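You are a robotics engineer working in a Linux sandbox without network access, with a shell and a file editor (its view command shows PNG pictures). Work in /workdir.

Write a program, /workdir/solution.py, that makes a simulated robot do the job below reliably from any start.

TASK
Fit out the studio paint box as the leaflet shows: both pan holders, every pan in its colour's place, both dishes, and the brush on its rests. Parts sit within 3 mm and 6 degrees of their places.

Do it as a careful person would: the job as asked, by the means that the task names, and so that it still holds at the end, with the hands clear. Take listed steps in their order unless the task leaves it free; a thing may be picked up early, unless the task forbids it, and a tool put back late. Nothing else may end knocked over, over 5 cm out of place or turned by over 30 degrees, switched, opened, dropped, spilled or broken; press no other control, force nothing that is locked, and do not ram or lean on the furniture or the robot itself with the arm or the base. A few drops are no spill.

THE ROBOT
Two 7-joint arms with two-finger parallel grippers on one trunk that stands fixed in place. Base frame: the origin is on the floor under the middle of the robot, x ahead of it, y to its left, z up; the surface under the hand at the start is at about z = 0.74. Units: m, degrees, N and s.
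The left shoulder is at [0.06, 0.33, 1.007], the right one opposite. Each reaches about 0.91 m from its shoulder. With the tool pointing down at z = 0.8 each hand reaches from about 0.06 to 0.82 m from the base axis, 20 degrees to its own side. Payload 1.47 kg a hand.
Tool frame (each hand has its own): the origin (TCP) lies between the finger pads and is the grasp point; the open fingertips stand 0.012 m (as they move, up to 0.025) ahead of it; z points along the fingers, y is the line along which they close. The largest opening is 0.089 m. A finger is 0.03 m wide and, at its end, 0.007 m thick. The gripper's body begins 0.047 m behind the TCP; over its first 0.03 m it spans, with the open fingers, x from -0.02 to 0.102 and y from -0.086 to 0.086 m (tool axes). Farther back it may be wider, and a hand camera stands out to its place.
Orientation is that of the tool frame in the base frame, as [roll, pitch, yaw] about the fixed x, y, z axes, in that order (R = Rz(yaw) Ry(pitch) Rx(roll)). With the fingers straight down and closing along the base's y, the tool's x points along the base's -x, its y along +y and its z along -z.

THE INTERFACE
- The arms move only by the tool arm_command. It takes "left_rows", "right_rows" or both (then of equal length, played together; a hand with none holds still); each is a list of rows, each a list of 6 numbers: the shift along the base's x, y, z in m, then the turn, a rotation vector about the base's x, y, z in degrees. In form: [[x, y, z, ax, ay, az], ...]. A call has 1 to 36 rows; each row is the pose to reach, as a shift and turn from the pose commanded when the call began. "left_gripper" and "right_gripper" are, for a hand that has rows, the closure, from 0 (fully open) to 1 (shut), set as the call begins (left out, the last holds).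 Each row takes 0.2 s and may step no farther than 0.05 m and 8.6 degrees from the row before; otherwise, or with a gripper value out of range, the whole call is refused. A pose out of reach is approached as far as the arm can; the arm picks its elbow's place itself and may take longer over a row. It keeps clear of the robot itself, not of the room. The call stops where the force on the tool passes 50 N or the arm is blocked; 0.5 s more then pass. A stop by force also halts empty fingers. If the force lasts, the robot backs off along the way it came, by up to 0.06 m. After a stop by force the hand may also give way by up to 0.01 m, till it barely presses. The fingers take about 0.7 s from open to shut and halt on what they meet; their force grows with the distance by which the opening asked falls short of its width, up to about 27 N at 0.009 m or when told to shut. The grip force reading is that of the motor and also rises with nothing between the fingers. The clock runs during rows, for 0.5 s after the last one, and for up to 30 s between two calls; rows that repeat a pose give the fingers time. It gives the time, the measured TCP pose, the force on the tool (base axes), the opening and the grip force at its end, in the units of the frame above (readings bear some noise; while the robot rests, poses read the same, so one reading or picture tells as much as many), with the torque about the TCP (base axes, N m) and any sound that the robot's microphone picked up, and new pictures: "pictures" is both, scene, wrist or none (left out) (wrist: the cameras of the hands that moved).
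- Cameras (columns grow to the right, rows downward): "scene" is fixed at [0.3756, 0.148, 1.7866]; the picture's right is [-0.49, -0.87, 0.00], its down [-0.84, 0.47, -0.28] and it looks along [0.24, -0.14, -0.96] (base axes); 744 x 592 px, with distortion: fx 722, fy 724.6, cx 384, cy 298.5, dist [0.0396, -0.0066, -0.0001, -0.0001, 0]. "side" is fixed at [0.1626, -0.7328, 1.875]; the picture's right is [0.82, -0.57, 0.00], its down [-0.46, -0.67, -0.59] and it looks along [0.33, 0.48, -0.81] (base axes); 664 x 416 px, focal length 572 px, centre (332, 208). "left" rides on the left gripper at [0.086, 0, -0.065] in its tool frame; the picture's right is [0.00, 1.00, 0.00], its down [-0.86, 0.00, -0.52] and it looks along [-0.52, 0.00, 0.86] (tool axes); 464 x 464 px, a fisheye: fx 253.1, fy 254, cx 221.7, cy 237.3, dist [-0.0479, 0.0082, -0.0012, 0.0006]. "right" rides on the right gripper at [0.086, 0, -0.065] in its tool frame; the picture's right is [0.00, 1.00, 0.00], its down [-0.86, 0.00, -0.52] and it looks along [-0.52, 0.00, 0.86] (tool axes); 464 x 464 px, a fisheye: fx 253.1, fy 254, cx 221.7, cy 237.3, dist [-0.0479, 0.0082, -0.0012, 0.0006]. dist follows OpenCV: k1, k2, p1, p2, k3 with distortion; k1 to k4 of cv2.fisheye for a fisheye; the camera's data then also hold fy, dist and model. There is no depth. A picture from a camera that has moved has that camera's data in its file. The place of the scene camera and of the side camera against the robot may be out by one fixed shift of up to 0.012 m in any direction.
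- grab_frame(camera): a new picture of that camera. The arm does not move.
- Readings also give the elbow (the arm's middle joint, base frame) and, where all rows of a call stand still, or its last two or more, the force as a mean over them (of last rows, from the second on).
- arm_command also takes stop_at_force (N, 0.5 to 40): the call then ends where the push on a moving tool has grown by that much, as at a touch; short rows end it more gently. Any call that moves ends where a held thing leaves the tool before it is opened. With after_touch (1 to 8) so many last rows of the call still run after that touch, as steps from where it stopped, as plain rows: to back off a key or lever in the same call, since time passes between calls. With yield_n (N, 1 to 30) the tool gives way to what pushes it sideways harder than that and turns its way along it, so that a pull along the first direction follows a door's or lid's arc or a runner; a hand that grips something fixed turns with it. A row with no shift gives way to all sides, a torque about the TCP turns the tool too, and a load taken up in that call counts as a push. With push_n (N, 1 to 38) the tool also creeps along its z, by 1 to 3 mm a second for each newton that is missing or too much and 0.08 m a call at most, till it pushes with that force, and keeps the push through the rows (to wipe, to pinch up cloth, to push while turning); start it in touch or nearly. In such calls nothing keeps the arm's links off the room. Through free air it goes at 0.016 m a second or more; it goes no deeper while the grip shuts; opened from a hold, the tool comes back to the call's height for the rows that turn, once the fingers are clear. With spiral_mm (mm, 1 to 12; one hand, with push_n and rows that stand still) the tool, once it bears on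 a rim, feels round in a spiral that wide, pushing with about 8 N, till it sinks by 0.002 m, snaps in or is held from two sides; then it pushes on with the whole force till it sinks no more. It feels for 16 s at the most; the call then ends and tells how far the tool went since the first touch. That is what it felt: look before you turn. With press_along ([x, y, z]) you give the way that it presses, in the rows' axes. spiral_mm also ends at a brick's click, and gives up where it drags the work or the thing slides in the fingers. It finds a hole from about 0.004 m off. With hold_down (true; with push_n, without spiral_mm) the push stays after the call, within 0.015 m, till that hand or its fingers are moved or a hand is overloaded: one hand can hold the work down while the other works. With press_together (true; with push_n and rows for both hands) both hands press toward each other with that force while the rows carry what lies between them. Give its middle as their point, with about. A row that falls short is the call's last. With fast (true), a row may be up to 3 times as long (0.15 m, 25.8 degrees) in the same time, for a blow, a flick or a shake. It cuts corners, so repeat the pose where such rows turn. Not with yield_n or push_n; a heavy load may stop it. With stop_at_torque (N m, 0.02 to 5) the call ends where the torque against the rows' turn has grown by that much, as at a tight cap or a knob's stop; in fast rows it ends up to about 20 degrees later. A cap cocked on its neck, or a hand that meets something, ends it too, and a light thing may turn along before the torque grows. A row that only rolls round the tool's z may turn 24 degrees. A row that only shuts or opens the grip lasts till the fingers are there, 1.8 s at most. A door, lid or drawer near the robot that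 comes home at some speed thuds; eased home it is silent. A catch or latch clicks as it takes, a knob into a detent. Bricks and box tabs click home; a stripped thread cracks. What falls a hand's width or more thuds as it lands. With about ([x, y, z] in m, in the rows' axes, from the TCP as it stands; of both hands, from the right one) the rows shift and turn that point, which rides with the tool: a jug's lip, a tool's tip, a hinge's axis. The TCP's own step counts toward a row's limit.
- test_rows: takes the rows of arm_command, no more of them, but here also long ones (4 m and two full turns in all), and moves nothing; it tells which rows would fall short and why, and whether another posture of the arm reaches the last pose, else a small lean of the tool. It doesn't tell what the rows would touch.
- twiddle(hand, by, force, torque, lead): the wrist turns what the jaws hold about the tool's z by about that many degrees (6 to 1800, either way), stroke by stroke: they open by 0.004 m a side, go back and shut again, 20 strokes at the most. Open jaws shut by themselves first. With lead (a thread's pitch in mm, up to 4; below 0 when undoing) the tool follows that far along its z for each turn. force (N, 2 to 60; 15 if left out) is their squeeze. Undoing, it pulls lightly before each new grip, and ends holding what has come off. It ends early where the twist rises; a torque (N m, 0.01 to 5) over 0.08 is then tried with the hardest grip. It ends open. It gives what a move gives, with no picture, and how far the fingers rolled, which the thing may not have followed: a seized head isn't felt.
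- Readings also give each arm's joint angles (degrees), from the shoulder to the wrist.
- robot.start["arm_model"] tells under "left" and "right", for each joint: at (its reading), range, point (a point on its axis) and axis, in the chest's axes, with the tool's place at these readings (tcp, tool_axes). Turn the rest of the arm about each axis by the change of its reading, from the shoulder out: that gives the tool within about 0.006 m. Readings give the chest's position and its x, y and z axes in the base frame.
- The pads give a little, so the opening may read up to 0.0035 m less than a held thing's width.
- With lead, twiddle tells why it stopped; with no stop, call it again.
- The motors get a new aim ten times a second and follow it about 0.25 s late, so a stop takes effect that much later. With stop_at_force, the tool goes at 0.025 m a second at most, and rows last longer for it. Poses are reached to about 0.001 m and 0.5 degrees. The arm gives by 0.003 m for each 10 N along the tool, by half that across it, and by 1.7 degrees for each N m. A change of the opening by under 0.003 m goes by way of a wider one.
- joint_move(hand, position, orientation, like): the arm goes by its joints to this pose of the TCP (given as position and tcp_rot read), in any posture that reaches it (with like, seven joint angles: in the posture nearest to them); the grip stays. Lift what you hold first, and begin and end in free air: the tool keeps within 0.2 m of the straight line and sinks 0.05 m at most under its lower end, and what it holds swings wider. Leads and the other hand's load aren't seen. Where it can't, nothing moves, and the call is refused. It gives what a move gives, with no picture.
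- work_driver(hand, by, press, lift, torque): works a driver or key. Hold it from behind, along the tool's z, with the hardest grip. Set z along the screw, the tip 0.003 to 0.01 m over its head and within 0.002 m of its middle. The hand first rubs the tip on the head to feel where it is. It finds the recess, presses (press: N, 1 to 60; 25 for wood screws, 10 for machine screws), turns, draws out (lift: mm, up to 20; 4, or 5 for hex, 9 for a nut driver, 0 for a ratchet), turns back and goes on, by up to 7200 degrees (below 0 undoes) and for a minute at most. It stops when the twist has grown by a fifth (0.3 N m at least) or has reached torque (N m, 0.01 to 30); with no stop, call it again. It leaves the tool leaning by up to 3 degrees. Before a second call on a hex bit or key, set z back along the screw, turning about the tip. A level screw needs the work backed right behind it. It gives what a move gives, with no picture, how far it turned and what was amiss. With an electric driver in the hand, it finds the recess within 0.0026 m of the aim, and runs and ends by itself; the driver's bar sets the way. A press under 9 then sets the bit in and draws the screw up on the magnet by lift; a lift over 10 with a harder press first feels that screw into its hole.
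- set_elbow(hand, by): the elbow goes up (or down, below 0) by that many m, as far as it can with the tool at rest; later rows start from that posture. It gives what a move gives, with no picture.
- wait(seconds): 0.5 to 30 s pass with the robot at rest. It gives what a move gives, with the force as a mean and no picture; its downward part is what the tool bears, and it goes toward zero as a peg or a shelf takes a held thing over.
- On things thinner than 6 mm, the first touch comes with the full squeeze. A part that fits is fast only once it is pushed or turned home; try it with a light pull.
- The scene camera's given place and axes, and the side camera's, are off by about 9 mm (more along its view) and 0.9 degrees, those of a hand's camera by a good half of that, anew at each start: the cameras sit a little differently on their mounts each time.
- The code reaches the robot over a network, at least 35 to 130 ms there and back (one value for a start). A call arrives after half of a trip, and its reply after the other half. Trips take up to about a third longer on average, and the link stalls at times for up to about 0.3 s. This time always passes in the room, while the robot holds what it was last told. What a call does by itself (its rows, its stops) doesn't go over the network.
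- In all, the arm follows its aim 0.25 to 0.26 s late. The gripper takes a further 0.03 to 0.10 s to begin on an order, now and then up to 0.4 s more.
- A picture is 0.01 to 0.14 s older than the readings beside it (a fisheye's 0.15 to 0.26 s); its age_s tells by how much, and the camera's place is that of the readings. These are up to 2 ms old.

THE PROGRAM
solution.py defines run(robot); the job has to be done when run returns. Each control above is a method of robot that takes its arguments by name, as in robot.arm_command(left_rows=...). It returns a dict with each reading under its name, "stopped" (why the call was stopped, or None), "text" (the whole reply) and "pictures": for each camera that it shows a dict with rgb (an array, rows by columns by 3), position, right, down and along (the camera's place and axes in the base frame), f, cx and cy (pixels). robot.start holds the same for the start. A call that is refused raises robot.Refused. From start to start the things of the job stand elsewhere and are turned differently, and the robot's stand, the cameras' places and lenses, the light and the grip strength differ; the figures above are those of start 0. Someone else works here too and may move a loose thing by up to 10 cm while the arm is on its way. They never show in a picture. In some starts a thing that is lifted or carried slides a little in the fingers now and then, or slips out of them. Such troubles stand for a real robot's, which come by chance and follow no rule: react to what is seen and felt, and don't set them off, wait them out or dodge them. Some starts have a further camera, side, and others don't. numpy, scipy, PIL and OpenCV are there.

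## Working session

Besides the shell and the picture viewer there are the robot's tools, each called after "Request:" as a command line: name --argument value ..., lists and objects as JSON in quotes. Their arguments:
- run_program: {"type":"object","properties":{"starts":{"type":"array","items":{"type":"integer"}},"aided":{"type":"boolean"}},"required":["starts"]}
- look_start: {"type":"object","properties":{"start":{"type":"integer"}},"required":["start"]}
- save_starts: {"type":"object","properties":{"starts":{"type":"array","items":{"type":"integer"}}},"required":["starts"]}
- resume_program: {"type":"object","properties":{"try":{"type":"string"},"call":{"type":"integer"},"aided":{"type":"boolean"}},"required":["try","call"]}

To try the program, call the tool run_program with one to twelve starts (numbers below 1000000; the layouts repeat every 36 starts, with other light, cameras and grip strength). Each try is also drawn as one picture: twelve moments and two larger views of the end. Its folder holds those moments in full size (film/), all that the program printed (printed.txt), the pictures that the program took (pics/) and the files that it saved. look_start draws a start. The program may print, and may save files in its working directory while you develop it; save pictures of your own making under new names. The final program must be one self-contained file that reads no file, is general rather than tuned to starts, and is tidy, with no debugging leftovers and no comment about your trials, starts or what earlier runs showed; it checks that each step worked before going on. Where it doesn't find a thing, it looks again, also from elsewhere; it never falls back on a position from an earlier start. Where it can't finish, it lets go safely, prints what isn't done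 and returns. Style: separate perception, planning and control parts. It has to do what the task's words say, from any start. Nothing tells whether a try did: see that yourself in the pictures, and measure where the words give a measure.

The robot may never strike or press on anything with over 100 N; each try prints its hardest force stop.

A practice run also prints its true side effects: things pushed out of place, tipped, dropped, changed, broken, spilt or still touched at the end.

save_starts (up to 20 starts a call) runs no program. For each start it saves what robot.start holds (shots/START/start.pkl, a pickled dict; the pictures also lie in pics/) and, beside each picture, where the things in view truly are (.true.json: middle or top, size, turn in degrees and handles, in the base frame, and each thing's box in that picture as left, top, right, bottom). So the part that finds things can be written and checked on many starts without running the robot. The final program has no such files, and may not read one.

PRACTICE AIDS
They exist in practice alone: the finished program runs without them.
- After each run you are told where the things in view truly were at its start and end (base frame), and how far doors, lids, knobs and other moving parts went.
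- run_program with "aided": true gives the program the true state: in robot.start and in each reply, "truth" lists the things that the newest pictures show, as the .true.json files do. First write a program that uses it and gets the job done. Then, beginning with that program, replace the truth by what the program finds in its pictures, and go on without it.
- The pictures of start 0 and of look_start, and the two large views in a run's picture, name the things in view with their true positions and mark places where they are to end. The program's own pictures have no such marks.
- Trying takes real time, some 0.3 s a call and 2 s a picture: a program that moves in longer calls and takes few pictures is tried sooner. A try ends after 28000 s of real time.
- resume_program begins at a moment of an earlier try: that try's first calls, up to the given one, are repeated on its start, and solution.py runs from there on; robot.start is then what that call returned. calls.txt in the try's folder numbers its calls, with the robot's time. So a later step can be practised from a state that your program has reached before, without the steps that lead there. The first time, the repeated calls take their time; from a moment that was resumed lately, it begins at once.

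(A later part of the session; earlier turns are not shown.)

```bash
cd /workdir && cat src/24_find.py src/26_pans.py
```

```text
# ----------------------------------------------------------------------------------------------
# Perception: the large things, found by their colours
# ----------------------------------------------------------------------------------------------

def balance_colours(camera, pictures):
    """Scale a camera's channels so that the table, which fills most of its pictures, reads 1."""
    values = np.concatenate([p.rgb[camera.mask(p.opening) > 0][::37] for p in pictures if p.camera is camera])
    lightness = values.sum(1, dtype=float)
    camera.balance = (1 / np.median(values[lightness > np.median(lightness)], 0)).astype(np.float32)


def mosaic(pictures, points, layer=lambda picture: picture.image, focus=4):
    """What the pictures show at these points, the near and steep views counting most."""
    points = points.astype(np.float32)
    total, weight = 0.0, 1e-9
    for picture in pictures:
        pixels, sight = picture.project(points), picture.eye.astype(np.float32) - points
        share = picture.shows(pixels) * (0.25 * sight[..., 2] / np.einsum("...i,...i", sight, sight)) ** focus
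        total = total + sample(layer(picture), pixels) * share[..., None]
        weight = weight + share
    return total / weight[..., None]


def hue_mask(colours, red, blue):
    """Where the ratios of red and of blue to green lie within these bounds."""
    green = colours[..., 1] + 1e-3
    r, b = colours[..., 0] / green, colours[..., 2] / green
    return ((red[0] < r) & (r < red[1]) & (blue[0] < b) & (b < blue[1]) & (green > 0.05)).astype(np.float32)


HUES = {"box": ((1.1, 1.6), (0.72, 1.05)), "mat": ((0.6, 0.94), (1.02, 1.2)), "holder": ((0.9, 1.05), (1.13, 1.5)),
        "brush": ((1.1, 1.6), (0.0, 0.65)), "table": ((0.93, 1.07), (0.92, 1.07)), "print": ((1.25, 2.0), (0.7, 1.1)),
        "strip": ((1.05, 1.4), (0.55, 0.92))}


class Chart:
    """A grid over the table, for pictures from straight above; rows run along x."""

    def __init__(self, cell):
        self.cell = cell
        self.xy = np.stack(np.meshgrid(np.arange(0.2, 1.0, cell), np.arange(-0.72, 0.72, cell), indexing="ij"), -1)

    def points(self, z):
        return np.concatenate([self.xy, np.full(self.xy.shape[:2] + (1,), z)], -1)

    def footprint(self, solids):
        mask = np.zeros(self.xy.shape[:2], np.uint8)
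        for corners in solids.corners():
            cells = np.round((corners[:, :2] - self.xy[0, 0]) / self.cell)[:, ::-1].astype(np.int32)
            cv2.fillConvexPoly(mask, cv2.convexHull(cells), 1)
        return mask

    def best_rectangle(self, mask, size, border):
        """The place and yaw where a rectangle holds most of the mask, with least of it just outside."""
        reach = int((np.hypot(*size[:2]) / 2 + border) / self.cell)
        x, y = np.mgrid[-reach:reach + 1, -reach:reach + 1] * self.cell
        best = -np.inf, None, None
        for yaw in np.arange(0, 180, 4.0):
            c, s = np.cos(np.radians(yaw)), np.sin(np.radians(yaw))
            outside = np.maximum(np.abs(c * x + s * y) - size[0] / 2, np.abs(c * y - s * x) - size[1] / 2)
            inner, outer = outside < 0, (outside >= 0) & (outside < border)
            response = cv2.filter2D(mask, -1, inner / inner.sum() - outer / outer.sum(), borderType=cv2.BORDER_CONSTANT)
            if response.max() > best[0]:
                best = response.max(), self.xy.reshape(-1, 2)[response.argmax()], yaw
        return best


def find_box(pictures, table):
    chart = Chart(4 * MM)
    top = table + BOX.size[2]
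    wood = hue_mask(mosaic(pictures, chart.points(top)), *HUES["box"])
    cover, place, yaw = chart.best_rectangle(wood, BOX.size, 16 * MM)
    if cover < 0.25:
        return None
    frames = level(*place, top, yaw + np.array([0, 180]))
    score = EdgeScore(best_pictures(pictures, origin(frames[0]), 8), width=2.5)
    frames, scores = score.climb(BOX.edges, frames, 4 * MM, 2, SLIDING)
    return Thing(BOX, frames[0], scores[0])


def calibrate(cameras, pictures, box):
    """Fit the cameras' mounts and the box's pose together, trying the box either way round."""
    views = [p for camera in cameras
             for p in best_pictures([p for p in pictures if p.camera is camera], box.position, 9)]
    outline = Edges.outline(rectangle(*BOX.size[:2] / MM), 0)
    frame, _ = fit(outline, box.frame, views, LEVEL, (16, 12, 8, 5, 3), cameras=cameras)
    frames = frame @ spin(2, np.array([0, 180]))
    frame = frames[EdgeScore(views, width=1.8)(BOX.edges, frames).argmax()]
    box.frame, box.quality = fit(BOX.edges, frame, views, LEVEL, (3, 2, 1.5, 1.5), cameras=cameras)


def find_mats(pictures, table):
    chart = Chart(4 * MM)
    top = table + MAT.size[2]
    colours = mosaic(pictures, chart.points(top))
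    mask = np.maximum(hue_mask(colours, *HUES["mat"]), hue_mask(colours, *HUES["holder"]))
    mats = []
    while True:
        cover, place, yaw = chart.best_rectangle(mask, MAT.size, 16 * MM)
        if cover < 0.5:
            return mats
        guess = level(*place, top - MAT.size[2] / 2, yaw)
        views = best_pictures(pictures, origin(guess), 8)
        frames, _ = EdgeScore(views, width=2.5).climb(MAT.edges, guess[None], 5 * MM, 2, SLIDING, count=100)
        mats.append(Thing(MAT, *fit(MAT.edges, frames[0], views, SLIDING)))
        mask[chart.footprint(mats[-1].solids) > 0] = 0


def find_leaflet(pictures, table):
    """Slide the board's plane away from the robot until its two large brown panels appear on it."""
    cell = 6 * MM
    depths, sideways, heights = np.arange(0.6, 1.0, cell), np.arange(-0.5, 0.5, cell), np.arange(0, 0.13, cell)
    boards = level(depths, 0, table, -90)
    u, v = np.meshgrid(sideways, heights)
    points = transform(boards @ LEAFLET_SLOPE, np.c_[u.ravel(), v.ravel(), 0 * u.ravel()])
    brown = mosaic(pictures, points, lambda p: hue_mask(p.image, *HUES["print"])[..., None].repeat(2, 2), focus=2)
    u, v = np.meshgrid(np.arange(-35, 36) * cell / MM, heights / MM)
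    panels = sum((x0 < u) & (u < x1) & (y0 < v) & (v < y1) for x0, x1, y0, y1 in LEAFLET_PANELS).astype(np.float32)
    fits = np.array([cv2.matchTemplate(layer, panels - panels.mean(), cv2.TM_CCORR)[0]
                     for layer in brown[..., 0].reshape(len(depths), len(heights), -1).astype(np.float32)])
    i, j = np.unravel_index(fits.argmax(), fits.shape)
    frame = boards[i] @ pose([sideways[j + 35], 0, 0])
    views = best_pictures(pictures, origin(frame @ LEAFLET_SLOPE @ pose([0.05, 0.06, 0])), 6)
    frames, _ = EdgeScore(views, width=3).climb(LEAFLET.edges, frame[None], 6 * MM, 2, SLIDING, count=150)
    leaflet = Thing(LEAFLET, *fit(LEAFLET.edges, frames[0], views, SLIDING, (5, 3, 2)))
    return leaflet if leaflet.quality > 0.3 else None


def read_leaflet(pictures, leaflet):
    """The colour that the leaflet's view from above shows in each pocket, for each size of pan."""
    paints = {}
    for row in ROWS:
        pockets = np.c_[pocket_places(row.count), np.full(row.count, row.y)]
        spots = np.c_[LEAFLET_PLAN_MIDDLE + LEAFLET_PLAN_SCALE * pockets, np.zeros(row.count)] * MM
        spots = transform(leaflet.frame @ LEAFLET_SLOPE, spots)
        paints[row.pan] = np.array([colour_at(spot, best_pictures(pictures, spot, 3)) for spot in spots]) / LEAFLET_SHADE
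    return paints


def colour_at(point, views):
    """The colour there; the darker readings count most, since glare only lightens."""
    patch = np.stack(grid([-1, 0, 1], [-1, 0, 1]), -1)
    readings = [sample(p.image, p.project(point[None]) + patch).mean(0) for p in views]
    return np.quantile(readings or [[0, 0, 0]], 0.35, axis=0)


def find_long_things(shapes, hue, pictures, table, known):
    """One thing for each of these shapes: long patches of their colour, each matched in every way it can lie."""
    chart = Chart(3 * MM)
    hidden = chart.footprint(known) > 0
    masks = {z: hue_mask(mosaic(pictures, chart.points(z)), *HUES[hue]) * ~hidden
             for z in table + np.array([12, 25]) * MM}
    found, missing, smallest = [], list(shapes), shapes[-1]
    for _ in range(len(shapes) + 2):
        cover, place, yaw, z = max(((*chart.best_rectangle(mask, smallest.size, 12 * MM), z)
                                    for z, mask in masks.items()), key=lambda patch: patch[0])
        if cover < 0.2 or not missing:
            break
        guess, views = level(*place, z, yaw), best_pictures(pictures, np.r_[place, z], 5)
        thing = max((match_long_thing(shape, guess, views) for shape in set(missing)), key=lambda t: t.quality)
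        if thing.quality > 0.4:
            found.append(thing)
            missing.remove(thing.shape)
        for mask in masks.values():
            mask[chart.footprint(smallest.solids.at(guess).grown(8 * MM)) > 0] = 0
    return found


def match_long_thing(shape, guess, views):
    along, aside, lift, flip = grid(np.arange(-12, 13, 4) * MM, np.arange(-9, 10, 3) * MM, np.arange(-14, 9, 3.5) * MM,
                                    [0, 180] if shape is BRUSH else [0])
    frames = guess @ pose(np.c_[along, aside, lift]) @ spin(2, flip)
    rough, fine = EdgeScore(views, width=2.2), EdgeScore(views)
    frames, _ = rough.climb(shape.edges, rough.best(shape.edges, frames, 8), 2 * MM, 1.5, rounds=3, count=25)
    frames, _ = fine.climb(shape.edges, frames, 1 * MM, 0.8, rounds=3, count=25)
    return level_or_leaning(shape, frames[0], views)


def level_or_leaning(shape, frame, views):
    """Fit a shape from this guess; it counts as level unless leaning fits clearly better."""
    leaning, _ = fit(shape.edges, frame, views, FREE)
    leaning = shape.edges.facing(leaning, origin(leaning) + UP)
    flat, _ = fit(shape.edges, level(*origin(leaning), yaw_of(leaning)), views, LEVEL)
    scores = EdgeScore(views)(shape.edges, np.array([flat, leaning]))
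    return Thing(shape, leaning, scores[1]) if scores[1] > scores[0] + 0.04 else Thing(shape, flat, scores[0])


def find_clutter(pictures, table, known):
    """Whatever else covers a wide patch of the table, or is no table at all, as low and high blocks."""
    chart = Chart(6 * MM)
    colours = mosaic(pictures, chart.points(table + 5 * MM))
    other = (hue_mask(colours, *HUES["table"]) == 0) & (chart.footprint(known.grown(8 * MM)) == 0)
    other = cv2.morphologyEx(other.astype(np.uint8), cv2.MORPH_CLOSE, np.ones((2, 2)))
    other &= cv2.dilate(cv2.morphologyEx(other, cv2.MORPH_OPEN, np.ones((7, 7))), np.ones((7, 7)))
    spans = []
    for mask, height in ((other, 12), (cv2.erode(other, np.ones((5, 5))), 45)):
        for x, row in zip(chart.xy[::2, 0, 0] / MM, mask[::2]):
            ends = (np.flatnonzero(np.diff(np.r_[0, row, 0])) - 0.5) * chart.cell + chart.xy[0, 0, 1]
            spans += [(x - 6, x + 6, y0, y1, 0, height) for y0, y1 in ends.reshape(-1, 2) / MM]
    return Solids.spanning(*spans).at(level(0, 0, table))


# ----------------------------------------------------------------------------------------------
# Perception: pans and dishes, found where a small patch of even colour has a closed border
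# ----------------------------------------------------------------------------------------------

def even_patches(picture, floors, cover):
    """Where such patches lie if they are a pan's height over the ground, and their areas (mm2)."""
    image = cv2.GaussianBlur(picture.image, (0, 0), 0.8)
    slope = np.sqrt(sum(cv2.Sobel(image, -1, *way) ** 2 for way in ((1, 0), (0, 1))).mean(2)) / 8 / (image.mean(2) + 0.4)
    patches = []
    for limit in (0.015, 0.035):
        even = (slope < limit) | (picture.camera.mask(picture.opening) == 0)
        _, _, stats, middles = cv2.connectedComponentsWithStats(even.astype(np.uint8), connectivity=4)
        compact = (stats[:, 4] >= 8) & (stats[:, 4] > 0.3 * stats[:, 2] * stats[:, 3])
        patches.append(np.c_[middles, stats[:, 4]][compact])
    patches = np.concatenate(patches)
    rays = rotate(picture.frame, picture.camera.rays(patches[:, :2]))
    rays, counts = rays[rays[:, 2] < -0.45], patches[rays[:, 2] < -0.45, 2]
    points = np.tile(origin(floors.frames[0]), (len(rays), 1))
    for _ in range(3):
        ranges = (floors.top(points) + 11 * MM - picture.eye[2]) / rays[:, 2]
        points = picture.eye + rays * ranges[:, None]
    areas = counts * (ranges / picture.camera.focal[0] / MM) ** 2 / -rays[:, 2]
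    return np.c_[points, areas][(ranges < 0.42) & ~cover.hide(picture.eye, points)]


def agreed_spots(patches, areas, radius, least):
    """Where at least so many pictures have a patch whose area lies within these bounds, the surest first."""
    kept = [p[(areas[0] < p[:, 3]) & (p[:, 3] < areas[1]), :3] for p in patches]
    points, sources = np.concatenate(kept), np.repeat(np.arange(len(kept)), [len(k) for k in kept])
    together = np.linalg.norm(points[:, None, :2] - points[:, :2], axis=2) < radius
    votes = np.array([len(set(sources[row])) for row in together], int)
    spots = []
    for index in np.argsort(-votes)[:np.sum(votes >= least)]:
        spot = points[together[index]].mean(0)
        if all(np.linalg.norm((spot - other)[:2]) > 1.25 * radius for other in spots):
            spots.append(spot)
    return spots


def match_dish(spot, pictures, floors):
    views = best_pictures(pictures, spot, 5)
    x, y, lift = grid(np.arange(-10, 11, 2.5) * MM, np.arange(-10, 11, 2.5) * MM, np.arange(4, 20, 3) * MM)
    frames = level(spot[0] + x, spot[1] + y, floors.top(spot) + lift)
    rough, fine = EdgeScore(views, 2.0), EdgeScore(views)
    frames, _ = rough.climb(DISH.edges, rough.best(DISH.edges, frames, 5), 1.2 * MM, 7, rounds=3, count=30)
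    frames, _ = fine.climb(DISH.edges, frames, 0.7 * MM, 4, rounds=4, count=30)
    return level_or_leaning(DISH, frames[0], views)


LEANS = pose(turn=[(25, 0, 0), (-25, 0, 0), (0, 35, 0), (0, -35, 0)])


def depth_below(shape, frame):
    """How far a shape's body reaches below its origin at this pose."""
    return np.abs(frame[..., 2, :3]) @ shape.size / 2


def match_pan(spot, pictures, floors, solids):
    """The pan that the pictures show best near a spot: level on any face, or leaning where the ground is uneven."""
    x, y, yaw = grid(np.arange(-6, 7, 3) * MM, np.arange(-6, 7, 3) * MM, np.arange(0, 180, 15))
    around = np.c_[x, y, 0 * x]
    solids, floor = solids.near(spot, 0.15), floors.top(spot + around)
    lowest = floors.top(spot + 3 * around[::12]).min()
    uneven = solids.top(spot + 3 * around[::12]).max() > lowest + 2 * MM
    views = best_pictures(pictures, np.r_[spot[:2], floor.max() + 10 * MM], 5, solids)
    rough, fine = FaceScore(views[:3], 2.8), FaceScore(views)
    found = [Thing(HALF_PAN, pose(spot), 0.0)]

    def search(face, frames, moves, rounds, doubt):
        frames = frames[solids.near(spot, 40 * MM).distances(origin(frames)).min(0, initial=1) > 4 * MM]
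        if len(frames):
            frames, scores = fine.climb(face, rough.best(face, frames, 4), 1.4 * MM, 6, moves, rounds, 5 * rounds)
            sunk = max(-solids.clearance(face.shape.solids, frames[0]) - 2.5 * MM, 0)
            found.append(Thing(face.shape, frames[0], scores[0] - doubt - 0.15 * sunk / MM))

    for face in FACES:
        flat = level(spot[0] + x, spot[1] + y, floor + face.size[2] / 2, yaw) @ face.lie
        search(face, flat, SLIDING, 5, 0 if face.painted else 0.04)
        if face.painted and uneven:
            search(face, np.concatenate([level(spot[0] + x, spot[1] + y, lowest + depth_below(face.shape, lean), yaw)
                                         @ lean for lean in LEANS]), FREE, 8, 0.08)
    return read_paint(max(found, key=lambda pan: pan.quality), pictures, solids)


def read_paint(pan, pictures, solids):
    """Tell a pan's painted face from its white base, by colour or by a lighter rim; the pan is turned over to suit."""
    def look(frame):
        normal, points = frame[:3, 2], transform(frame @ face.frame, face.probes(0))
        spot, rim = points[0] + 3 * MM * (UP - normal * normal[2]), np.split(points[1:], 3)[1]
        views = best_pictures([p for p in pictures if unit(p.eye - spot) @ normal > 0.3], spot, 5, solids)
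        if not views:
            return 0.11, frame, None
        tint = colour_at(spot, views)
        lighter = np.median([np.quantile(sample(p.image, p.project(rim)).mean(1), 0.3) for p in views])
        return saturation(tint) + max(lighter / (tint.mean() + 0.02) - 1, 0), frame, tint

    face = Face(pan.shape)
    sides = look(pan.frame), look(pan.frame @ spin(1, 180))
    note("paint", pan, sides[0][0], sides[1][0]) if len(pictures) < 6 else None
    _, pan.frame, pan.tint = max(sides, key=lambda side: side[0])
    return pan


def tint_distance(a, b):
    """Between every colour of a (rows) and of b (columns): mostly by hue, a little by lightness."""
    a, b = (np.c_[c / (c.sum(1, keepdims=True) + 0.01), 0.15 * np.log(c.mean(1) + 0.05)] for c in (a, b))
    return np.linalg.norm(a[:, None] - b, axis=2)
```

```bash
cd /workdir && cat src/28_scene.py src/30_reach.py src/32_grips.py
```

```text
# ----------------------------------------------------------------------------------------------
# Perception: the scene as a whole
# ----------------------------------------------------------------------------------------------

def refit(thing, pictures, moves, cover):
    """A thing's pose in these pictures, if it is within a few mm of where it was, and how well they show it."""
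    if not pictures:
        return thing.frame, 0.0
    if thing.shape not in PANS:
        return fit(thing.shape.edges, thing.frame, pictures, moves, (5, 3, 2), cover)
    face = max((Face(thing.shape, lie) for lie in LIES), key=lambda face: (thing.frame @ face.frame)[2, 2])
    frames, scores = FaceScore(pictures).climb(face, thing.frame[None], 1 * MM, 3, moves, count=60)
    return fit(face.edges, frames[0], pictures, moves, (1.5, 1.2), cover)[0], scores[0]


def ground(table):
    return Solids.spanning((-500, 2000, -2000, 2000, -40, 0)).at(level(0, 0, table))


def solids_of(things):
    return Solids.join([thing.solids for thing in things])


class Scene:
    """What is on the table and where, and which part is meant for which place."""

    SEEN, SURE = 0.3, 0.55

    def __init__(self, box, leaflet, paints):
        self.box, self.leaflet, self.paints = box, leaflet, paints
        self.table = box.position[2] - BOX.size[2]
        self.mats, self.stands, self.parts, self.clutter = [], [], [], Solids()

    def _bearers(self):
        return [self.box] + self.mats + [part for part in self.parts if part.seat and part.shape in HOLDERS]

    def _things(self):
        return [self.box, self.leaflet] + self.mats + self.stands + self.parts

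    def floors(self):
        """The surfaces on which a part may lie flat."""
        return Solids.join([ground(self.table)] + [thing.solids[0] for thing in self._bearers()])

    def obstacles(self, without=None):
        """Everything that stands on those surfaces."""
        bearers = self._bearers()
        return Solids.join([self.clutter] + [thing.solids[1:] if thing in bearers else thing.solids
                                             for thing in self._things() if thing is not without])

    def _surroundings(self):
        """What a loose pan may rest against, other than its like."""
        things = [thing for thing in self._things() if thing.seat or thing.shape not in PANS]
        return Solids.join([ground(self.table), solids_of(things)])

    def cover(self, without=None):
        """What may hide a thing from a camera."""
        return solids_of([self.leaflet] + [part for part in self.parts if part is not without])

    def seated(self, place):
        return next((part for part in self.parts if part.seat is place), None)

    def loose(self):
        return [part for part in self.parts if not part.seat]

    def empty_places(self):
        return [place for place in PLACES if not self.seated(place)]

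    def base_of(self, place):
        """The thing that takes the part for this place."""
        return place.within and self.seated(place.within) or self.box

    def target(self, place):
        base = self.base_of(place)
        return base.frame @ (place.frame if base is self.box else inverse(place.within.frame) @ place.frame)

    def doubtful(self, part):
        """Whether a part needs a closer look before it is gripped."""
        return not part.inspected and (part.shape not in PANS or not part.upright or part.quality < self.SURE)

    def _misfit(self, part, place):
        """Below 0 if this part may be the one for this place."""
        misfit = 0.2 - part.quality + 0.05 * np.linalg.norm(part.position - origin(self.target(place)))
        if part.shape not in PANS:
            return misfit
        apart = 0.1 if part.tint is None else tint_distance(part.tint[None], self.paints[part.shape])[0, place.pocket]
        if lean_of(part.frame) > 60:
            apart = 0.4 * min(apart, 0.25)
        return misfit + 3 * apart if apart < 0.14 else 1.0

    def choice(self):
        """The loose part that is meant for each empty place."""
        places, parts = self.empty_places(), self.loose()
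        misfits = np.array([[self._misfit(part, place) if part.shape is place.shape else 1.0 for part in parts]
                            for place in places]).reshape(len(places), len(parts))
        pairs = zip(*linear_sum_assignment(np.minimum(misfits, 0)))
        return {places[i]: parts[j] for i, j in pairs if misfits[i, j] < 0}

    def blockers(self, place, part):
        """The other loose parts that lie on or right beside a place."""
        return [other for other in self.loose() if other is not part
                and other.solids.clearance(place.shape.solids, self.target(place)) < 10 * MM]

    def track(self, thing, picture, hidden=Solids()):
        """Bring a thing's place up to date from one close picture; false if it isn't there."""
        frame, quality = refit(thing, [picture], SLIDING, Solids.join([self.cover(thing), hidden]))
        note("track", thing, frame, quality)
        if quality < self.SEEN or np.linalg.norm(origin(frame) - thing.position) > 5 * MM:
            return False
        thing.frame = frame
        return True

    def confirm(self, part, place, pictures):
        """Whether these pictures show the part sitting in this place; it is marked accordingly."""
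        target, cover = self.target(place), self.cover(part)
        views = best_pictures(pictures, origin(target @ pose([0, 0, part.shape.size[2] / 2])), 5)
        frame, quality = refit(Thing(part.shape, target), views, FREE if len(views) > 2 else SLIDING, cover)
        offset = inverse(target) @ frame
        lean = abs(90 - np.degrees(np.arccos(offset[2, 0]))) if part.shape is BRUSH else lean_of(offset)
        sits = (quality > self.SEEN and np.linalg.norm(origin(offset)) < 2.2 * MM and lean < 6
                and abs(wrap(yaw_of(offset), part.shape.period)) < 5)
        if sits and part.shape in PANS:
            tint = colour_at(origin(frame @ Face(part.shape).frame), views)
            sits = tint_distance(tint[None], self.paints[part.shape])[0, place.pocket] < 0.14
            note("tint", place.name, tint_distance(tint[None], self.paints[part.shape])[0].round(2))
        note("confirm", place.name, sits, len(views), offset, quality)
        part.seat = place if sits else None
        if sits:
            part.frame = level(*origin(frame)[:2], origin(target)[2], yaw_of(frame))
        return sits

    def match_again(self, part, pictures):
        """Put what close pictures show of a part in its stead."""
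        self.parts.remove(part)
        floors = self.floors()
        if part.shape in PANS:
            found = match_pan(part.position, pictures, floors, self._surroundings())
        elif part.shape is DISH:
            found = match_dish(part.position, pictures, floors)
        else:
            found = match_long_thing(part.shape, part.frame, pictures)
        note("again", part, found)
        if found.quality > self.SEEN:
            self.parts.append(replace(found, inspected=True))

    def update(self, pictures, thorough=False):
        """Find everything anew in an overview; a thorough search also tries what only one picture hints at."""
        seated = sorted((part for part in self.parts if part.seat), key=lambda part: part.seat.step)
        self.parts = seated
        self._follow_box(pictures)
        for part in seated:
            if not self.confirm(part, part.seat, pictures):
                part.quality, part.inspected = self.SEEN, False
        unsure, self.parts = self.loose(), [part for part in seated if part.seat]
        self.mats = find_mats(pictures, self.table)
        self._find_long_parts(pictures)
        self._find_small_parts(pictures, 1 if thorough else 2)
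        self.parts += [part for part in unsure if solids_of(self.loose()).distances(part.position).min(initial=1) > 0]
        chosen = list(self.choice().values())
        self.parts = [part for part in self.parts if part.seat or part in chosen or part.quality > 0.47]
        self.clutter = find_clutter(pictures, self.table, solids_of(self._things()))

    def _follow_box(self, pictures):
        """Find the box again; what sits in it goes with it."""
        frame, quality = refit(self.box, best_pictures(pictures, self.box.position, 8), SLIDING, self.cover())
        note("box", self.box, frame, quality)
        if quality < 0.5 and (box := find_box(pictures, self.table)):
            views = best_pictures(pictures, box.position, 8)
            for guess in box.frame @ spin(2, np.array([0, 180])):
                cover = solids_of(self.parts).at(guess @ inverse(self.box.frame))
                frame, quality = max((frame, quality), fit(BOX.edges, guess, views, SLIDING, (8, 5, 3, 2), cover),
                                     key=lambda match: match[1])
        motion = frame @ inverse(self.box.frame)
        for thing in [self.box] + self.parts:
            thing.frame = motion @ thing.frame

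    def _find_long_parts(self, pictures):
        """The holders and the brush, and the stands on which they were laid out."""
        known = solids_of([self.leaflet] + self.parts)
        for shapes, hue in ((HOLDERS, "holder"), ((BRUSH,), "brush")):
            missing = [shape for shape in shapes if all(part.shape is not shape for part in self.parts)]
            self.parts += find_long_things(missing, hue, pictures, self.table, known) if missing else []
        cradles = [Thing(CRADLE, part.frame @ pose([0, 0, -11 * MM])) for part in self.loose()
                   if part.shape is BRUSH and part.position[2] - self.floors().top(part.position)[0] > 8 * MM]
        self.stands = cradles or [stand for stand in self.stands if stand.shape is CRADLE]
        if not any(part.shape in HOLDERS for part in self.loose()):
            known = solids_of([self.leaflet, self.box] + self.parts + self.stands)
            self.stands += find_long_things([STRIP, STRIP], "strip", pictures, self.table, known)

    def _find_small_parts(self, pictures, votes):
        floors = self.floors()
        cover = solids_of([self.leaflet] + self.parts)
        patches = [even_patches(picture, floors, cover) for picture in pictures]
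        missing = sum(place.shape is DISH for place in self.empty_places())
        if missing:
            dishes = [match_dish(spot, pictures, floors) for spot in agreed_spots(patches, (500, 2600), 16 * MM, votes)]
            self.parts += apart_from_each_other([dish for dish in dishes if dish.quality > 0.42])[:missing]
        if any(place.shape in PANS for place in self.empty_places()):
            solids, pans = self._surroundings(), []
            taken = [part for part in self.parts if part.seat or part.shape is DISH]
            for spot in agreed_spots(patches, (25, 560), 9 * MM, votes):
                if solids_of(taken + [pan for pan in pans if pan.quality > 0.5]).top(spot)[0] < self.table:
                    pans.append(match_pan(spot, pictures, floors, solids))
            self.parts += apart_from_each_other([pan for pan in pans if pan.quality > self.SEEN])


def apart_from_each_other(things):
    """The best matches first, without those that lie inside a better one."""
    kept = []
    for thing in sorted(things, key=lambda thing: -thing.quality):
        if solids_of(kept).distances(thing.position).min(initial=1) > 4 * MM:
            kept.append(thing)
    return kept


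# ----------------------------------------------------------------------------------------------
# Planning: what the arms can reach
# ----------------------------------------------------------------------------------------------

def tool_pose(position, yaw, tilt=0.0):
    """Fingers down; yaw 0 has the camera on the robot's side, and a tilt over 0 raises it."""
    return pose(position) @ spin(2, yaw) @ spin(1, 180.0 + np.asarray(tilt))


class Reach:
    """One arm with its elbow up: which tool poses suit it, and how it turns between them."""

    STRETCH_MARGIN = 10 * MM
    NEAREST_WRIST = 0.2
    LEAST_BEND = 14.0
    MOST_TWIST = 138.0

    def __init__(self, model, chest):
        points, axes = np.array(model["point"]) + chest, np.array(model["axis"])
        along = np.array(model["tool_axes"])[2]
        self.shoulder = points[1]
        self.upper = np.linalg.norm(points[3] - points[1])
        self.fore = np.linalg.norm(points[5] - points[3])
        self.skew = np.arccos(abs(unit(points[5] - points[3]) @ axes[4]))
        to_tool = model["tcp"] + chest - points[5]
        self.length = to_tool @ along
        self.offset = np.linalg.norm(to_tool - self.length * along)
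        self.signs = np.sign(axes[0][2]), -np.sign(axes[6] @ along)

    def bearing(self, position):
        d = position - self.shoulder
        return np.degrees(np.arctan2(d[..., 1], d[..., 0]))

    def posture(self, tools):
        """The wrist's place and distance from the shoulder, its bend, and the last joint's twist."""
        along = tools[..., :3, 2]
        back = origin(tools) - self.length * along
        forearm = unit((origin(tools) - self.shoulder) * [1, 1, 0]) + UP * 0.5
        for _ in range(5):
            outward = unit(forearm - along * dot(forearm, along)[..., None])
            wrist = back - self.offset * outward
            d = wrist - self.shoulder
            span = np.linalg.norm(d, axis=-1)
            cosine = (span ** 2 + self.fore ** 2 - self.upper ** 2) / (2 * span * self.fore)
            slope = np.arcsin(d[..., 2] / span) - np.arccos(np.clip(cosine, -1, 1)) - self.skew
            forearm = unit(d * [1, 1, 0]) * np.cos(slope)[..., None] + UP * np.sin(slope)[..., None]
        bend = np.degrees(np.arccos(np.clip(dot(forearm, along), -1, 1)))
        upward = unit(d * [1, 1, 0]) * -np.sin(slope)[..., None] + UP * np.cos(slope)[..., None]
        bend = np.where(dot(along, upward) < 0, bend, -bend)
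        x = tools[..., :3, 0]
        twist = np.degrees(np.arctan2(dot(np.cross(x, outward), along), dot(x, outward)))
        return wrist, span, bend, twist

    def slack(self, tools):
        """How far poses keep from each of the arm's limits; 1 is ample."""
        wrist, span, bend, twist = self.posture(tools)
        return np.stack([(self.upper + self.fore - self.STRETCH_MARGIN - span) / 0.015,
                         (span - self.NEAREST_WRIST) / 0.04,
                         (bend - self.LEAST_BEND) / 12,
                         (self.MOST_TWIST - np.abs(twist)) / 30,
                         (wrist[..., 2] - origin(tools)[..., 2] - 0.07) / 0.04])

    def strain(self, tools):
        """0 for an easy pose, about 1 near a limit, and infinite where the margin to one is used up."""
        slack = self.slack(tools)
        return np.where(slack.min(0) < -0.4, np.inf, np.sum(np.maximum(1 - slack, 0) ** 2 + 8 * np.maximum(-slack, 0), 0))

    def _coordinates(self, tool):
        tilt = turn_between(-UP, tool[:3, 2])
        yaw = yaw_of(pose(turn=-tilt) @ tool)
        return np.r_[origin(tool), tilt, wrap(yaw - self.bearing(origin(tool)))]

    def between(self, start, goal):
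        """Closely spaced poses on a straight line, turning the way that the last joint allows."""
        a, b = self._coordinates(start), self._coordinates(goal)
        count = 2 + int(max(np.linalg.norm(b[:3] - a[:3]) / 0.008, np.abs(b[3:] - a[3:]).max() / 3))
        c = np.linspace(a, b, count)
        yaw = c[:, 6] + self.bearing(c[:, :3]) + 180
        return nudge(tool_pose(c[:, :3], yaw), turn=c[:, 3:6])

    def joints_like(self, tool):
        """Rough joint angles of the elbow-up posture at a pose."""
        _, _, bend, twist = self.posture(tool)
        return [float(v) for v in (self.signs[0] * self.bearing(origin(tool)), 0, 0, 110, 0, bend,
                                   self.signs[1] * twist)]


# ----------------------------------------------------------------------------------------------
# Planning: grips
# ----------------------------------------------------------------------------------------------

@dataclass
class Handling:
    """How a shape may be held (mm and degrees).

    The fingers close along its y axis turned by one of `jaws`, and lean about that line by one of
    `pitches`. Their tips pass its middle by one of `depths`, one of `offsets` aside. `area` is the
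    contact that makes a firm hold. A `skew` is a turn away from square that the pads undo in closing.
    """
    jaws: tuple
    pitches: range
    offsets: range
    depths: tuple
    area: float
    skews: tuple = ()
    rolls: tuple = (0,)


PAN_HANDLING = Handling((0, 90), range(0, 360, 6), range(-12, 13, 3), (-6, -4.5, -3, -1.5, 0, 1.5), 80,
                        skews=tuple(skew for a in (12, -12, 24, -24, 36, -36) for skew in ((0, 0, a), (a * 0.7, 0, 0))))
HOLDER_HANDLING = Handling((0,), range(1), range(-24, 25, 8), (-0.7, 0, 1), 125,
                           skews=tuple((roll, 0, 0) for roll in (4, -4, 8, -8, 12, -12)))
HANDLING = {FULL_PAN: PAN_HANDLING, HALF_PAN: PAN_HANDLING, FULL_HOLDER: HOLDER_HANDLING, HALF_HOLDER: HOLDER_HANDLING,
            DISH: Handling((0,), range(-30, 31, 10), range(1), (-5, -2, 1), 330),
            BRUSH: Handling((0, 180), range(-20, 21, 10), range(-2, 3, 2), (2.5, 4, 6), 270,
                            rolls=(0, 10, -10, 20, -20, 30, -30))}


def symmetries(shape):
    """The turns that leave a shape as it was."""
    yaw, roll = grid(np.arange(0, 360, max(shape.period, 15)), HANDLING[shape].rolls)
    return spin(2, yaw) @ spin(0, roll)


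@dataclass(eq=False)
class Grips:
    """Grips of one width: the tool's poses in the shape's frame as it shuts and as it holds, and their costs."""
    width: float
    opening: float
    square: bool
    picks: np.ndarray
    holds: np.ndarray
    costs: np.ndarray

    @property
    def release(self):
        return self.width + 6 * MM


@functools.cache
def grips_for(shape):
    """All sets of grips for a shape, the better ones first."""
    way, sets = HANDLING[shape], []
    pitch, offset, depth = grid(way.pitches, way.offsets, way.depths)
    lean, tip = spin(1, 180.0 + pitch), pose(np.c_[offset, 0 * offset, depth] * MM)
    for jaw in way.jaws:
        length, width, height = np.abs(spin(2, jaw)[:3, :3]) @ shape.size
        u, w = grid((np.arange(40) - 19.5) / 40 * length, (np.arange(20) - 9.5) / 20 * height)
        face = transform(inverse(lean @ tip), np.c_[u, 0 * u, w])
        covered = (np.abs(face[..., 0]) < PAD_HALF_WIDTH) & (face[..., 2] < 0)
        firmness = covered.mean(1) * length * height / MM ** 2 / way.area
        lever = np.abs(covered @ u) / np.maximum(covered.sum(1), 1)
        costs = 3 * np.maximum(1 - firmness, 0) ** 2 + (lever / (12 * MM)) ** 2 + (offset / 30) ** 2 + depth / 100 + 0.1
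        tool, firm = tip @ pose([0, 0, -tip_reach(width)]), firmness > 0.35
        for skew, spare in itertools.product(((0, 0, 0),) + way.skews, (14 * MM, 6 * MM)):
            span = np.abs(pose(turn=skew)[1, :3]) @ [length, width, height]
            extra = 0.6 * (spare < 10 * MM) + any(skew) * (1 + np.abs(skew) @ [0.12, 0, 0.07])
            picks, holds = spin(2, jaw) @ pose(turn=skew) @ lean @ tool, spin(2, jaw) @ lean @ tool
            sets.append(Grips(width, span + spare, not any(skew), picks[firm], holds[firm], costs[firm] + extra))
    return sorted(sets, key=lambda grips: grips.costs.min())


def squared(held, hold):
    """A part's pose in the tool frame once the pads have lined it up as in `hold`, and centred it."""
    across = held[:3, :3] @ hold[:3, 1]
    return nudge(held, [0, -held[1, 3], 0], turn_between(across, np.array([0.0, 1.0, 0.0])))
```

```bash
cd /workdir && cat src/34_plan.py src/40_control.py
```

```text
# ----------------------------------------------------------------------------------------------
# Planning: transfers, routes and viewpoints
# ----------------------------------------------------------------------------------------------

HOVER = 43 * MM


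def above(frame, height=HOVER):
    return nudge(frame, np.multiply.outer(height, UP))


def padded_hand(opening, widest=None):
    return Solids.join([finger_solids(opening, widest), HAND_BODY.grown(4 * MM), HAND_CAMERA.grown(4 * MM)])


@dataclass
class Transfer:
    """One pick and place. `pick` and `hold` are tool poses in the part's frame.

    `goal` is the part's pose when it is let go: in the frame of `place`, or of the base if there is none.
    """
    side: str
    part: Thing
    grips: Grips
    pick: np.ndarray
    hold: np.ndarray
    goal: np.ndarray
    cost: float
    place: Place = None


class Planner:
    """Plans for both arms among these obstacles and floors; the first floor is the table."""

    MOST_LEAN = 52.0

    def __init__(self, reaches, floors, obstacles=Solids()):
        self.reaches, self.floors = reaches, floors
        self.table = floors.corners()[0, :, 2].max()
        self.obstacles = Solids.join([floors.at(pose(-3 * MM * UP)), obstacles])

    def _crowding(self, hand, tools):
        """The cost of how close the hand comes to things on its way straight down to these poses."""
        gap = self.obstacles.clearance(hand, above(tools[:, None], np.array([0, 15 * MM, HOVER])), 3.5 * MM).min(1)
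        blocked = (gap < 0.2 * MM) | (self.floors.clearance(hand, tools, 1 * MM) < 0.7 * MM)
        return np.where(blocked, np.inf, ((3.5 * MM - gap) / (3 * MM)) ** 2)

    def _easiest(self, side, frames, costs, grips, hand):
        """For each grip, which of these poses of the part suits the arm best, and its cost."""
        reach, tools = self.reaches[side], frames[:, None] @ grips
        lean = 180 - lean_of(tools)
        lowest = (tools[..., 2, :3] @ hand.corners().reshape(-1, 3).T).min(-1) + tools[..., 2, 3]
        crossing = np.maximum(-tools[..., 1, 3] * np.sign(reach.shoulder[1]), 0)
        total = costs[:, None] + (lean / 35) ** 2 + (crossing / 0.25) ** 2
        able = (lean < self.MOST_LEAN) & (lowest > self.table + 0.7 * MM)
        total[~able] = np.inf
        total[able] += np.maximum(reach.strain(tools[able]), reach.strain(above(tools[able])))
        rows, columns = np.argsort(total, 0)[:4], np.arange(len(grips))
        total, tools = total[rows, columns], tools[rows, columns]
        able = np.isfinite(total)
        if able.any():
            total[able] += self._crowding(hand, tools[able])
        return rows[total.argmin(0), columns], total.min(0)

    def _transfer(self, part, goals, goal_costs, sets):
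        """The cheapest way to bring a part to one of these poses, or None."""
        turns, best = symmetries(part.shape), None
        starts = part.frame @ turns
        for grips, side in itertools.product(sets, SIDES):
            lean = (180 - lean_of(starts[:, None] @ grips.picks)).min(0)
            least = np.where(lean < self.MOST_LEAN, grips.costs + (lean / 35) ** 2, np.inf)
            order = np.argsort(least)[:np.isfinite(least).sum()]
            for batch in np.array_split(order, len(order) // 40 + 1):
                if not len(batch) or best and least[batch[0]] > best.cost - 0.05:
                    break
                start, costs = self._easiest(side, starts, np.zeros(len(starts)), grips.picks[batch],
                                             padded_hand(grips.width, grips.opening))
                costs += grips.costs[batch]
                keep = costs < (best.cost if best else np.inf)
                batch, start, costs = batch[keep], start[keep], costs[keep]
                if not len(batch):
                    continue
                goal, more = self._easiest(side, goals, goal_costs, grips.holds[batch],
                                           padded_hand(grips.width, grips.release))
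                n = np.argmin(costs + more)
                if costs[n] + more[n] < (best.cost if best else np.inf):
                    turn = turns[start[n]]
                    best = Transfer(side, part, grips, turn @ grips.picks[batch[n]], turn @ grips.holds[batch[n]],
                                    goals[goal[n]] @ inverse(turn), costs[n] + more[n])
        return best

    def to_place(self, part, place, target):
        """Straight into its place: only for a part that lies level and can be gripped squarely."""
        if not part.upright:
            return None
        goals = above(target @ symmetries(part.shape), 1.2 * MM)
        move = self._transfer(part, goals, np.zeros(len(goals)), [g for g in grips_for(part.shape) if g.square])
        return move and replace(move, goal=inverse(target) @ above(move.goal, -1.2 * MM), place=place)

    def _free_spots(self, shape, yaw):
        """Level poses on the open table that both arms reach easily, a few for each quarter turn, and their costs."""
        x, y = grid(np.arange(0.28, 0.66, 0.03), np.arange(-0.36, 0.37, 0.03))
        things = self.obstacles[1:]
        spots, costs = [], []
        for quarter in range(4):
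            frames = level(x, y, self.table, yaw + 90 * quarter)
            gap = things.clearance(shape.solids, above(frames, shape.size[2] / 2), 60 * MM)
            cost = ((60 * MM - gap) / (30 * MM)) ** 2 + ((x - 0.4) / 0.3) ** 2 + (y / 0.25) ** 2 + 0.2 * (quarter % 2)
            best = [n for n in np.argsort(cost)[:2] if gap[n] > 15 * MM]
            spots.append(frames[best])
            costs.append(cost[best])
        costs = np.concatenate(costs)
        return np.concatenate(spots), costs - costs.min(initial=np.inf)

    def aside(self, part, yaw):
        """Onto the open table, right way up if that can be done, else on any side from which it can be righted."""
        spots, spot_costs = self._free_spots(part.shape, yaw)
        pan = part.shape in PANS
        leans = [(0, 0, 0)] + [lean for a in (15, -15, 30, -30) for lean in ((a, 0, 0), (0, a, 0)) if pan]
        for lies in (LIES[:1], LIES[1:5], LIES[5:])[:3 if pan else 1]:
            spot, lie, lean, drop = grid(range(len(spots)), range(len(lies)), range(len(leans)), [1.2, 3, 5.5])
            turns = pose(turn=np.array(leans)[lean]) @ pose(turn=np.array(lies)[lie])
            goals = above(spots[spot] @ turns, depth_below(part.shape, turns) + drop * MM)
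            costs = spot_costs[spot] + (np.abs(leans).sum(1)[lean] / 35) ** 2 + ((drop - 1.2) / 5) ** 2
            move = len(goals) and self._transfer(part, goals, costs, grips_for(part.shape))
            if move:
                return move
        return None

    def route(self, side, start, goal, load):
        """A path on which the arm stays within its limits and `load`, in the tool frame, stays clear."""
        reach = self.reaches[side]
        room = min(15 * MM, self.obstacles.clearance(load, np.array([start, goal])).min() - 1 * MM)
        slack = min(-0.3, reach.slack(np.array([start, goal])).min() - 0.1)

        def drawn_in(tool, lift, back):
            return nudge(tool, (lift * UP + back * unit((reach.shoulder - origin(tool)) * [1, 1, 0])) * MM)

        detours = [[]] + [[drawn_in(start, *way), drawn_in(goal, *way)]
                          for way in ((30, 0), (50, 30), (80, 80), (120, 0), (140, 140))]
        front = np.array([0.48, 0.4 * reach.shoulder[1], self.table + 0.2])
        detours += [[stops[0], tool_pose(front, 180 + reach.bearing(front)), stops[1]] for stops in detours[1:]]
        for stops in detours:
            stops = [start] + stops + [goal]
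            path = np.concatenate([reach.between(a, b) for a, b in zip(stops, stops[1:])])
            if reach.slack(path).min() > slack and self.obstacles.clearance(load, path).min() >= room:
                return path
        return None

    def viewpoint(self, side, mount, target, azimuth, slant, distance):
        """The tool pose from which a hand's camera sees a target most nearly as wished, and its cost.

        The camera is to be at this distance, `slant` degrees from straight above toward `azimuth`.
        """
        reach = self.reaches[side]
        eye = target + (spin(2, azimuth) @ spin(1, slant))[:3, 2] * distance
        turn, tilt, back = grid(np.arange(-180, 180, 15), np.arange(-24, 37, 5), [0, 0.03, 0.06, 0.1])
        eyes = eye + back[:, None] * unit((reach.shoulder - eye) * [1, 1, 0])
        tools = tool_pose(eyes, 180 + azimuth + turn, tilt) @ pose(-origin(mount))
        sight = (tools @ mount)[:, :3, :3] @ [0, -0.26, 0.966]
        aside = np.linalg.norm(turn_between(sight, unit(target - eyes)), axis=1)
        costs = reach.strain(tools) + (aside / 16) ** 2 + np.abs(turn) / 100 + (back / 0.045) ** 2
        best = np.argsort(np.where(aside < 28, costs, np.inf))[:150]
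        clear = (self.obstacles.clearance(padded_hand(OPENINGS[-2]), tools[best]) > 15 * MM) & (aside[best] < 28)
        n = best[clear.argmax()]
        return tools[n], costs[n] if clear.any() else np.inf


# ----------------------------------------------------------------------------------------------
# Control
# ----------------------------------------------------------------------------------------------

class Trouble(Exception):
    """A step did not go as planned."""


class Arm:
    """Turns paths into calls for one arm, and keeps its newest readings.

    Rows count from the commanded pose, `aim`, round which the readings scatter by most of a mm;
    so it is kept as a running mean of them.
    """

    ROW_SHIFT = 45 * MM
    ROW_TURN = 7.7
    MOST_ROWS = 30
    TOUCH = 3.0

    def __init__(self, robot, side):
        self.robot, self.side = robot, side
        self._read(robot.start)
        self.reach = Reach(robot.start["arm_model"][side], np.array(robot.start["chest position"]))
        self.camera = Camera(robot.start["pictures"][side], self.tool)

    def _read(self, reply, aim=None):
        self.tool = pose(reply[self.side + "_position"])
        self.tool[:3, :3] = Rotation.from_euler("xyz", reply[self.side + "_tcp_rot"], degrees=True).as_matrix()
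        self.opening = reply[self.side + "_gripper_width"]
        if aim is None or reply["stopped"] or np.linalg.norm(origin(self.tool) - origin(aim)) > 2.5 * MM:
            self.aim, self.readings = self.tool, 1
        else:
            self.readings = min(self.readings + 1, 7)
            self.aim = nudge(aim, *(step / self.readings for step in step_between(aim, self.tool)))
        return reply

    def _call(self, control, aim=None, **arguments):
        try:
            return self._read(getattr(self.robot, control)(**arguments), aim)
        except self.robot.Refused as refusal:
            raise Trouble(f"the {self.side} arm refused a move: {refusal}") from None

    def _command(self, tools, opening=None, **options):
        options[self.side + "_rows"] = np.hstack(step_between(self.aim, np.asarray(tools))).tolist()
        if opening is not None:
            options[self.side + "_gripper"] = closure_for(opening)
        return self._call("arm_command", tools[-1], **options)

    def _spaced(self, path, step):
        """Poses along a path, one a row, slowing down toward its end."""
        path = np.concatenate([[self.aim], path])
        shifts, turns = step_between(path[:-1], path[1:])
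        rows = np.maximum(np.linalg.norm(shifts, axis=1) / step, np.linalg.norm(turns, axis=1) / self.ROW_TURN)
        along = np.r_[0, np.cumsum(rows + 1e-9)]
        ease = min(0.4, along[-1] / 3)
        marks = np.r_[np.linspace(0, along[-1] - ease, int(along[-1] - ease) + 2)[1:], along[-1]]
        leg = np.clip(np.searchsorted(along, marks) - 1, 0, len(rows) - 1)
        share = ((marks - along[leg]) / np.diff(along)[leg])[:, None]
        return nudge(path[leg], shifts[leg] * share, turns[leg] * share)

    def follow(self, path, opening=None, look=False, step=ROW_SHIFT):
        """Go along closely spaced poses to the last one; with `look`, rest there and take a picture."""
        tools = self._spaced(path, step)
        tools = np.concatenate([tools] + [tools[-1:]] * 2 * look)
        parts = np.array_split(tools, (len(tools) - 1) // self.MOST_ROWS + 1)
        for part in parts:
            reply = self._command(part, opening, pictures="wrist" if look and part is parts[-1] else "none")
            if reply["stopped"] or np.linalg.norm(origin(part[-1]) - origin(self.tool)) > 6 * MM:
                raise Trouble(f"the {self.side} hand stopped short: {reply['stopped'] or 'out of reach'}")
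        return Picture(self.camera, reply["pictures"][self.side]["rgb"], self.tool, self.opening) if look else None

    def swing(self, tool):
        """Go by the joints to the elbow-up posture at this pose."""
        angles = Rotation.from_matrix(tool[:3, :3]).as_euler("xyz", degrees=True)
        self._call("joint_move", hand=self.side, position=origin(tool).tolist(), orientation=angles.tolist(),
                   like=self.reach.joints_like(tool))

    def lower(self, *path, step=8 * MM):
        """Go along straight lines through these poses until something is touched; true if that ended the move."""
        return bool(self._command(self._spaced(path, step), stop_at_force=self.TOUCH)["stopped"])

    def set_opening(self, opening):
        self._command([self.aim], opening)
```

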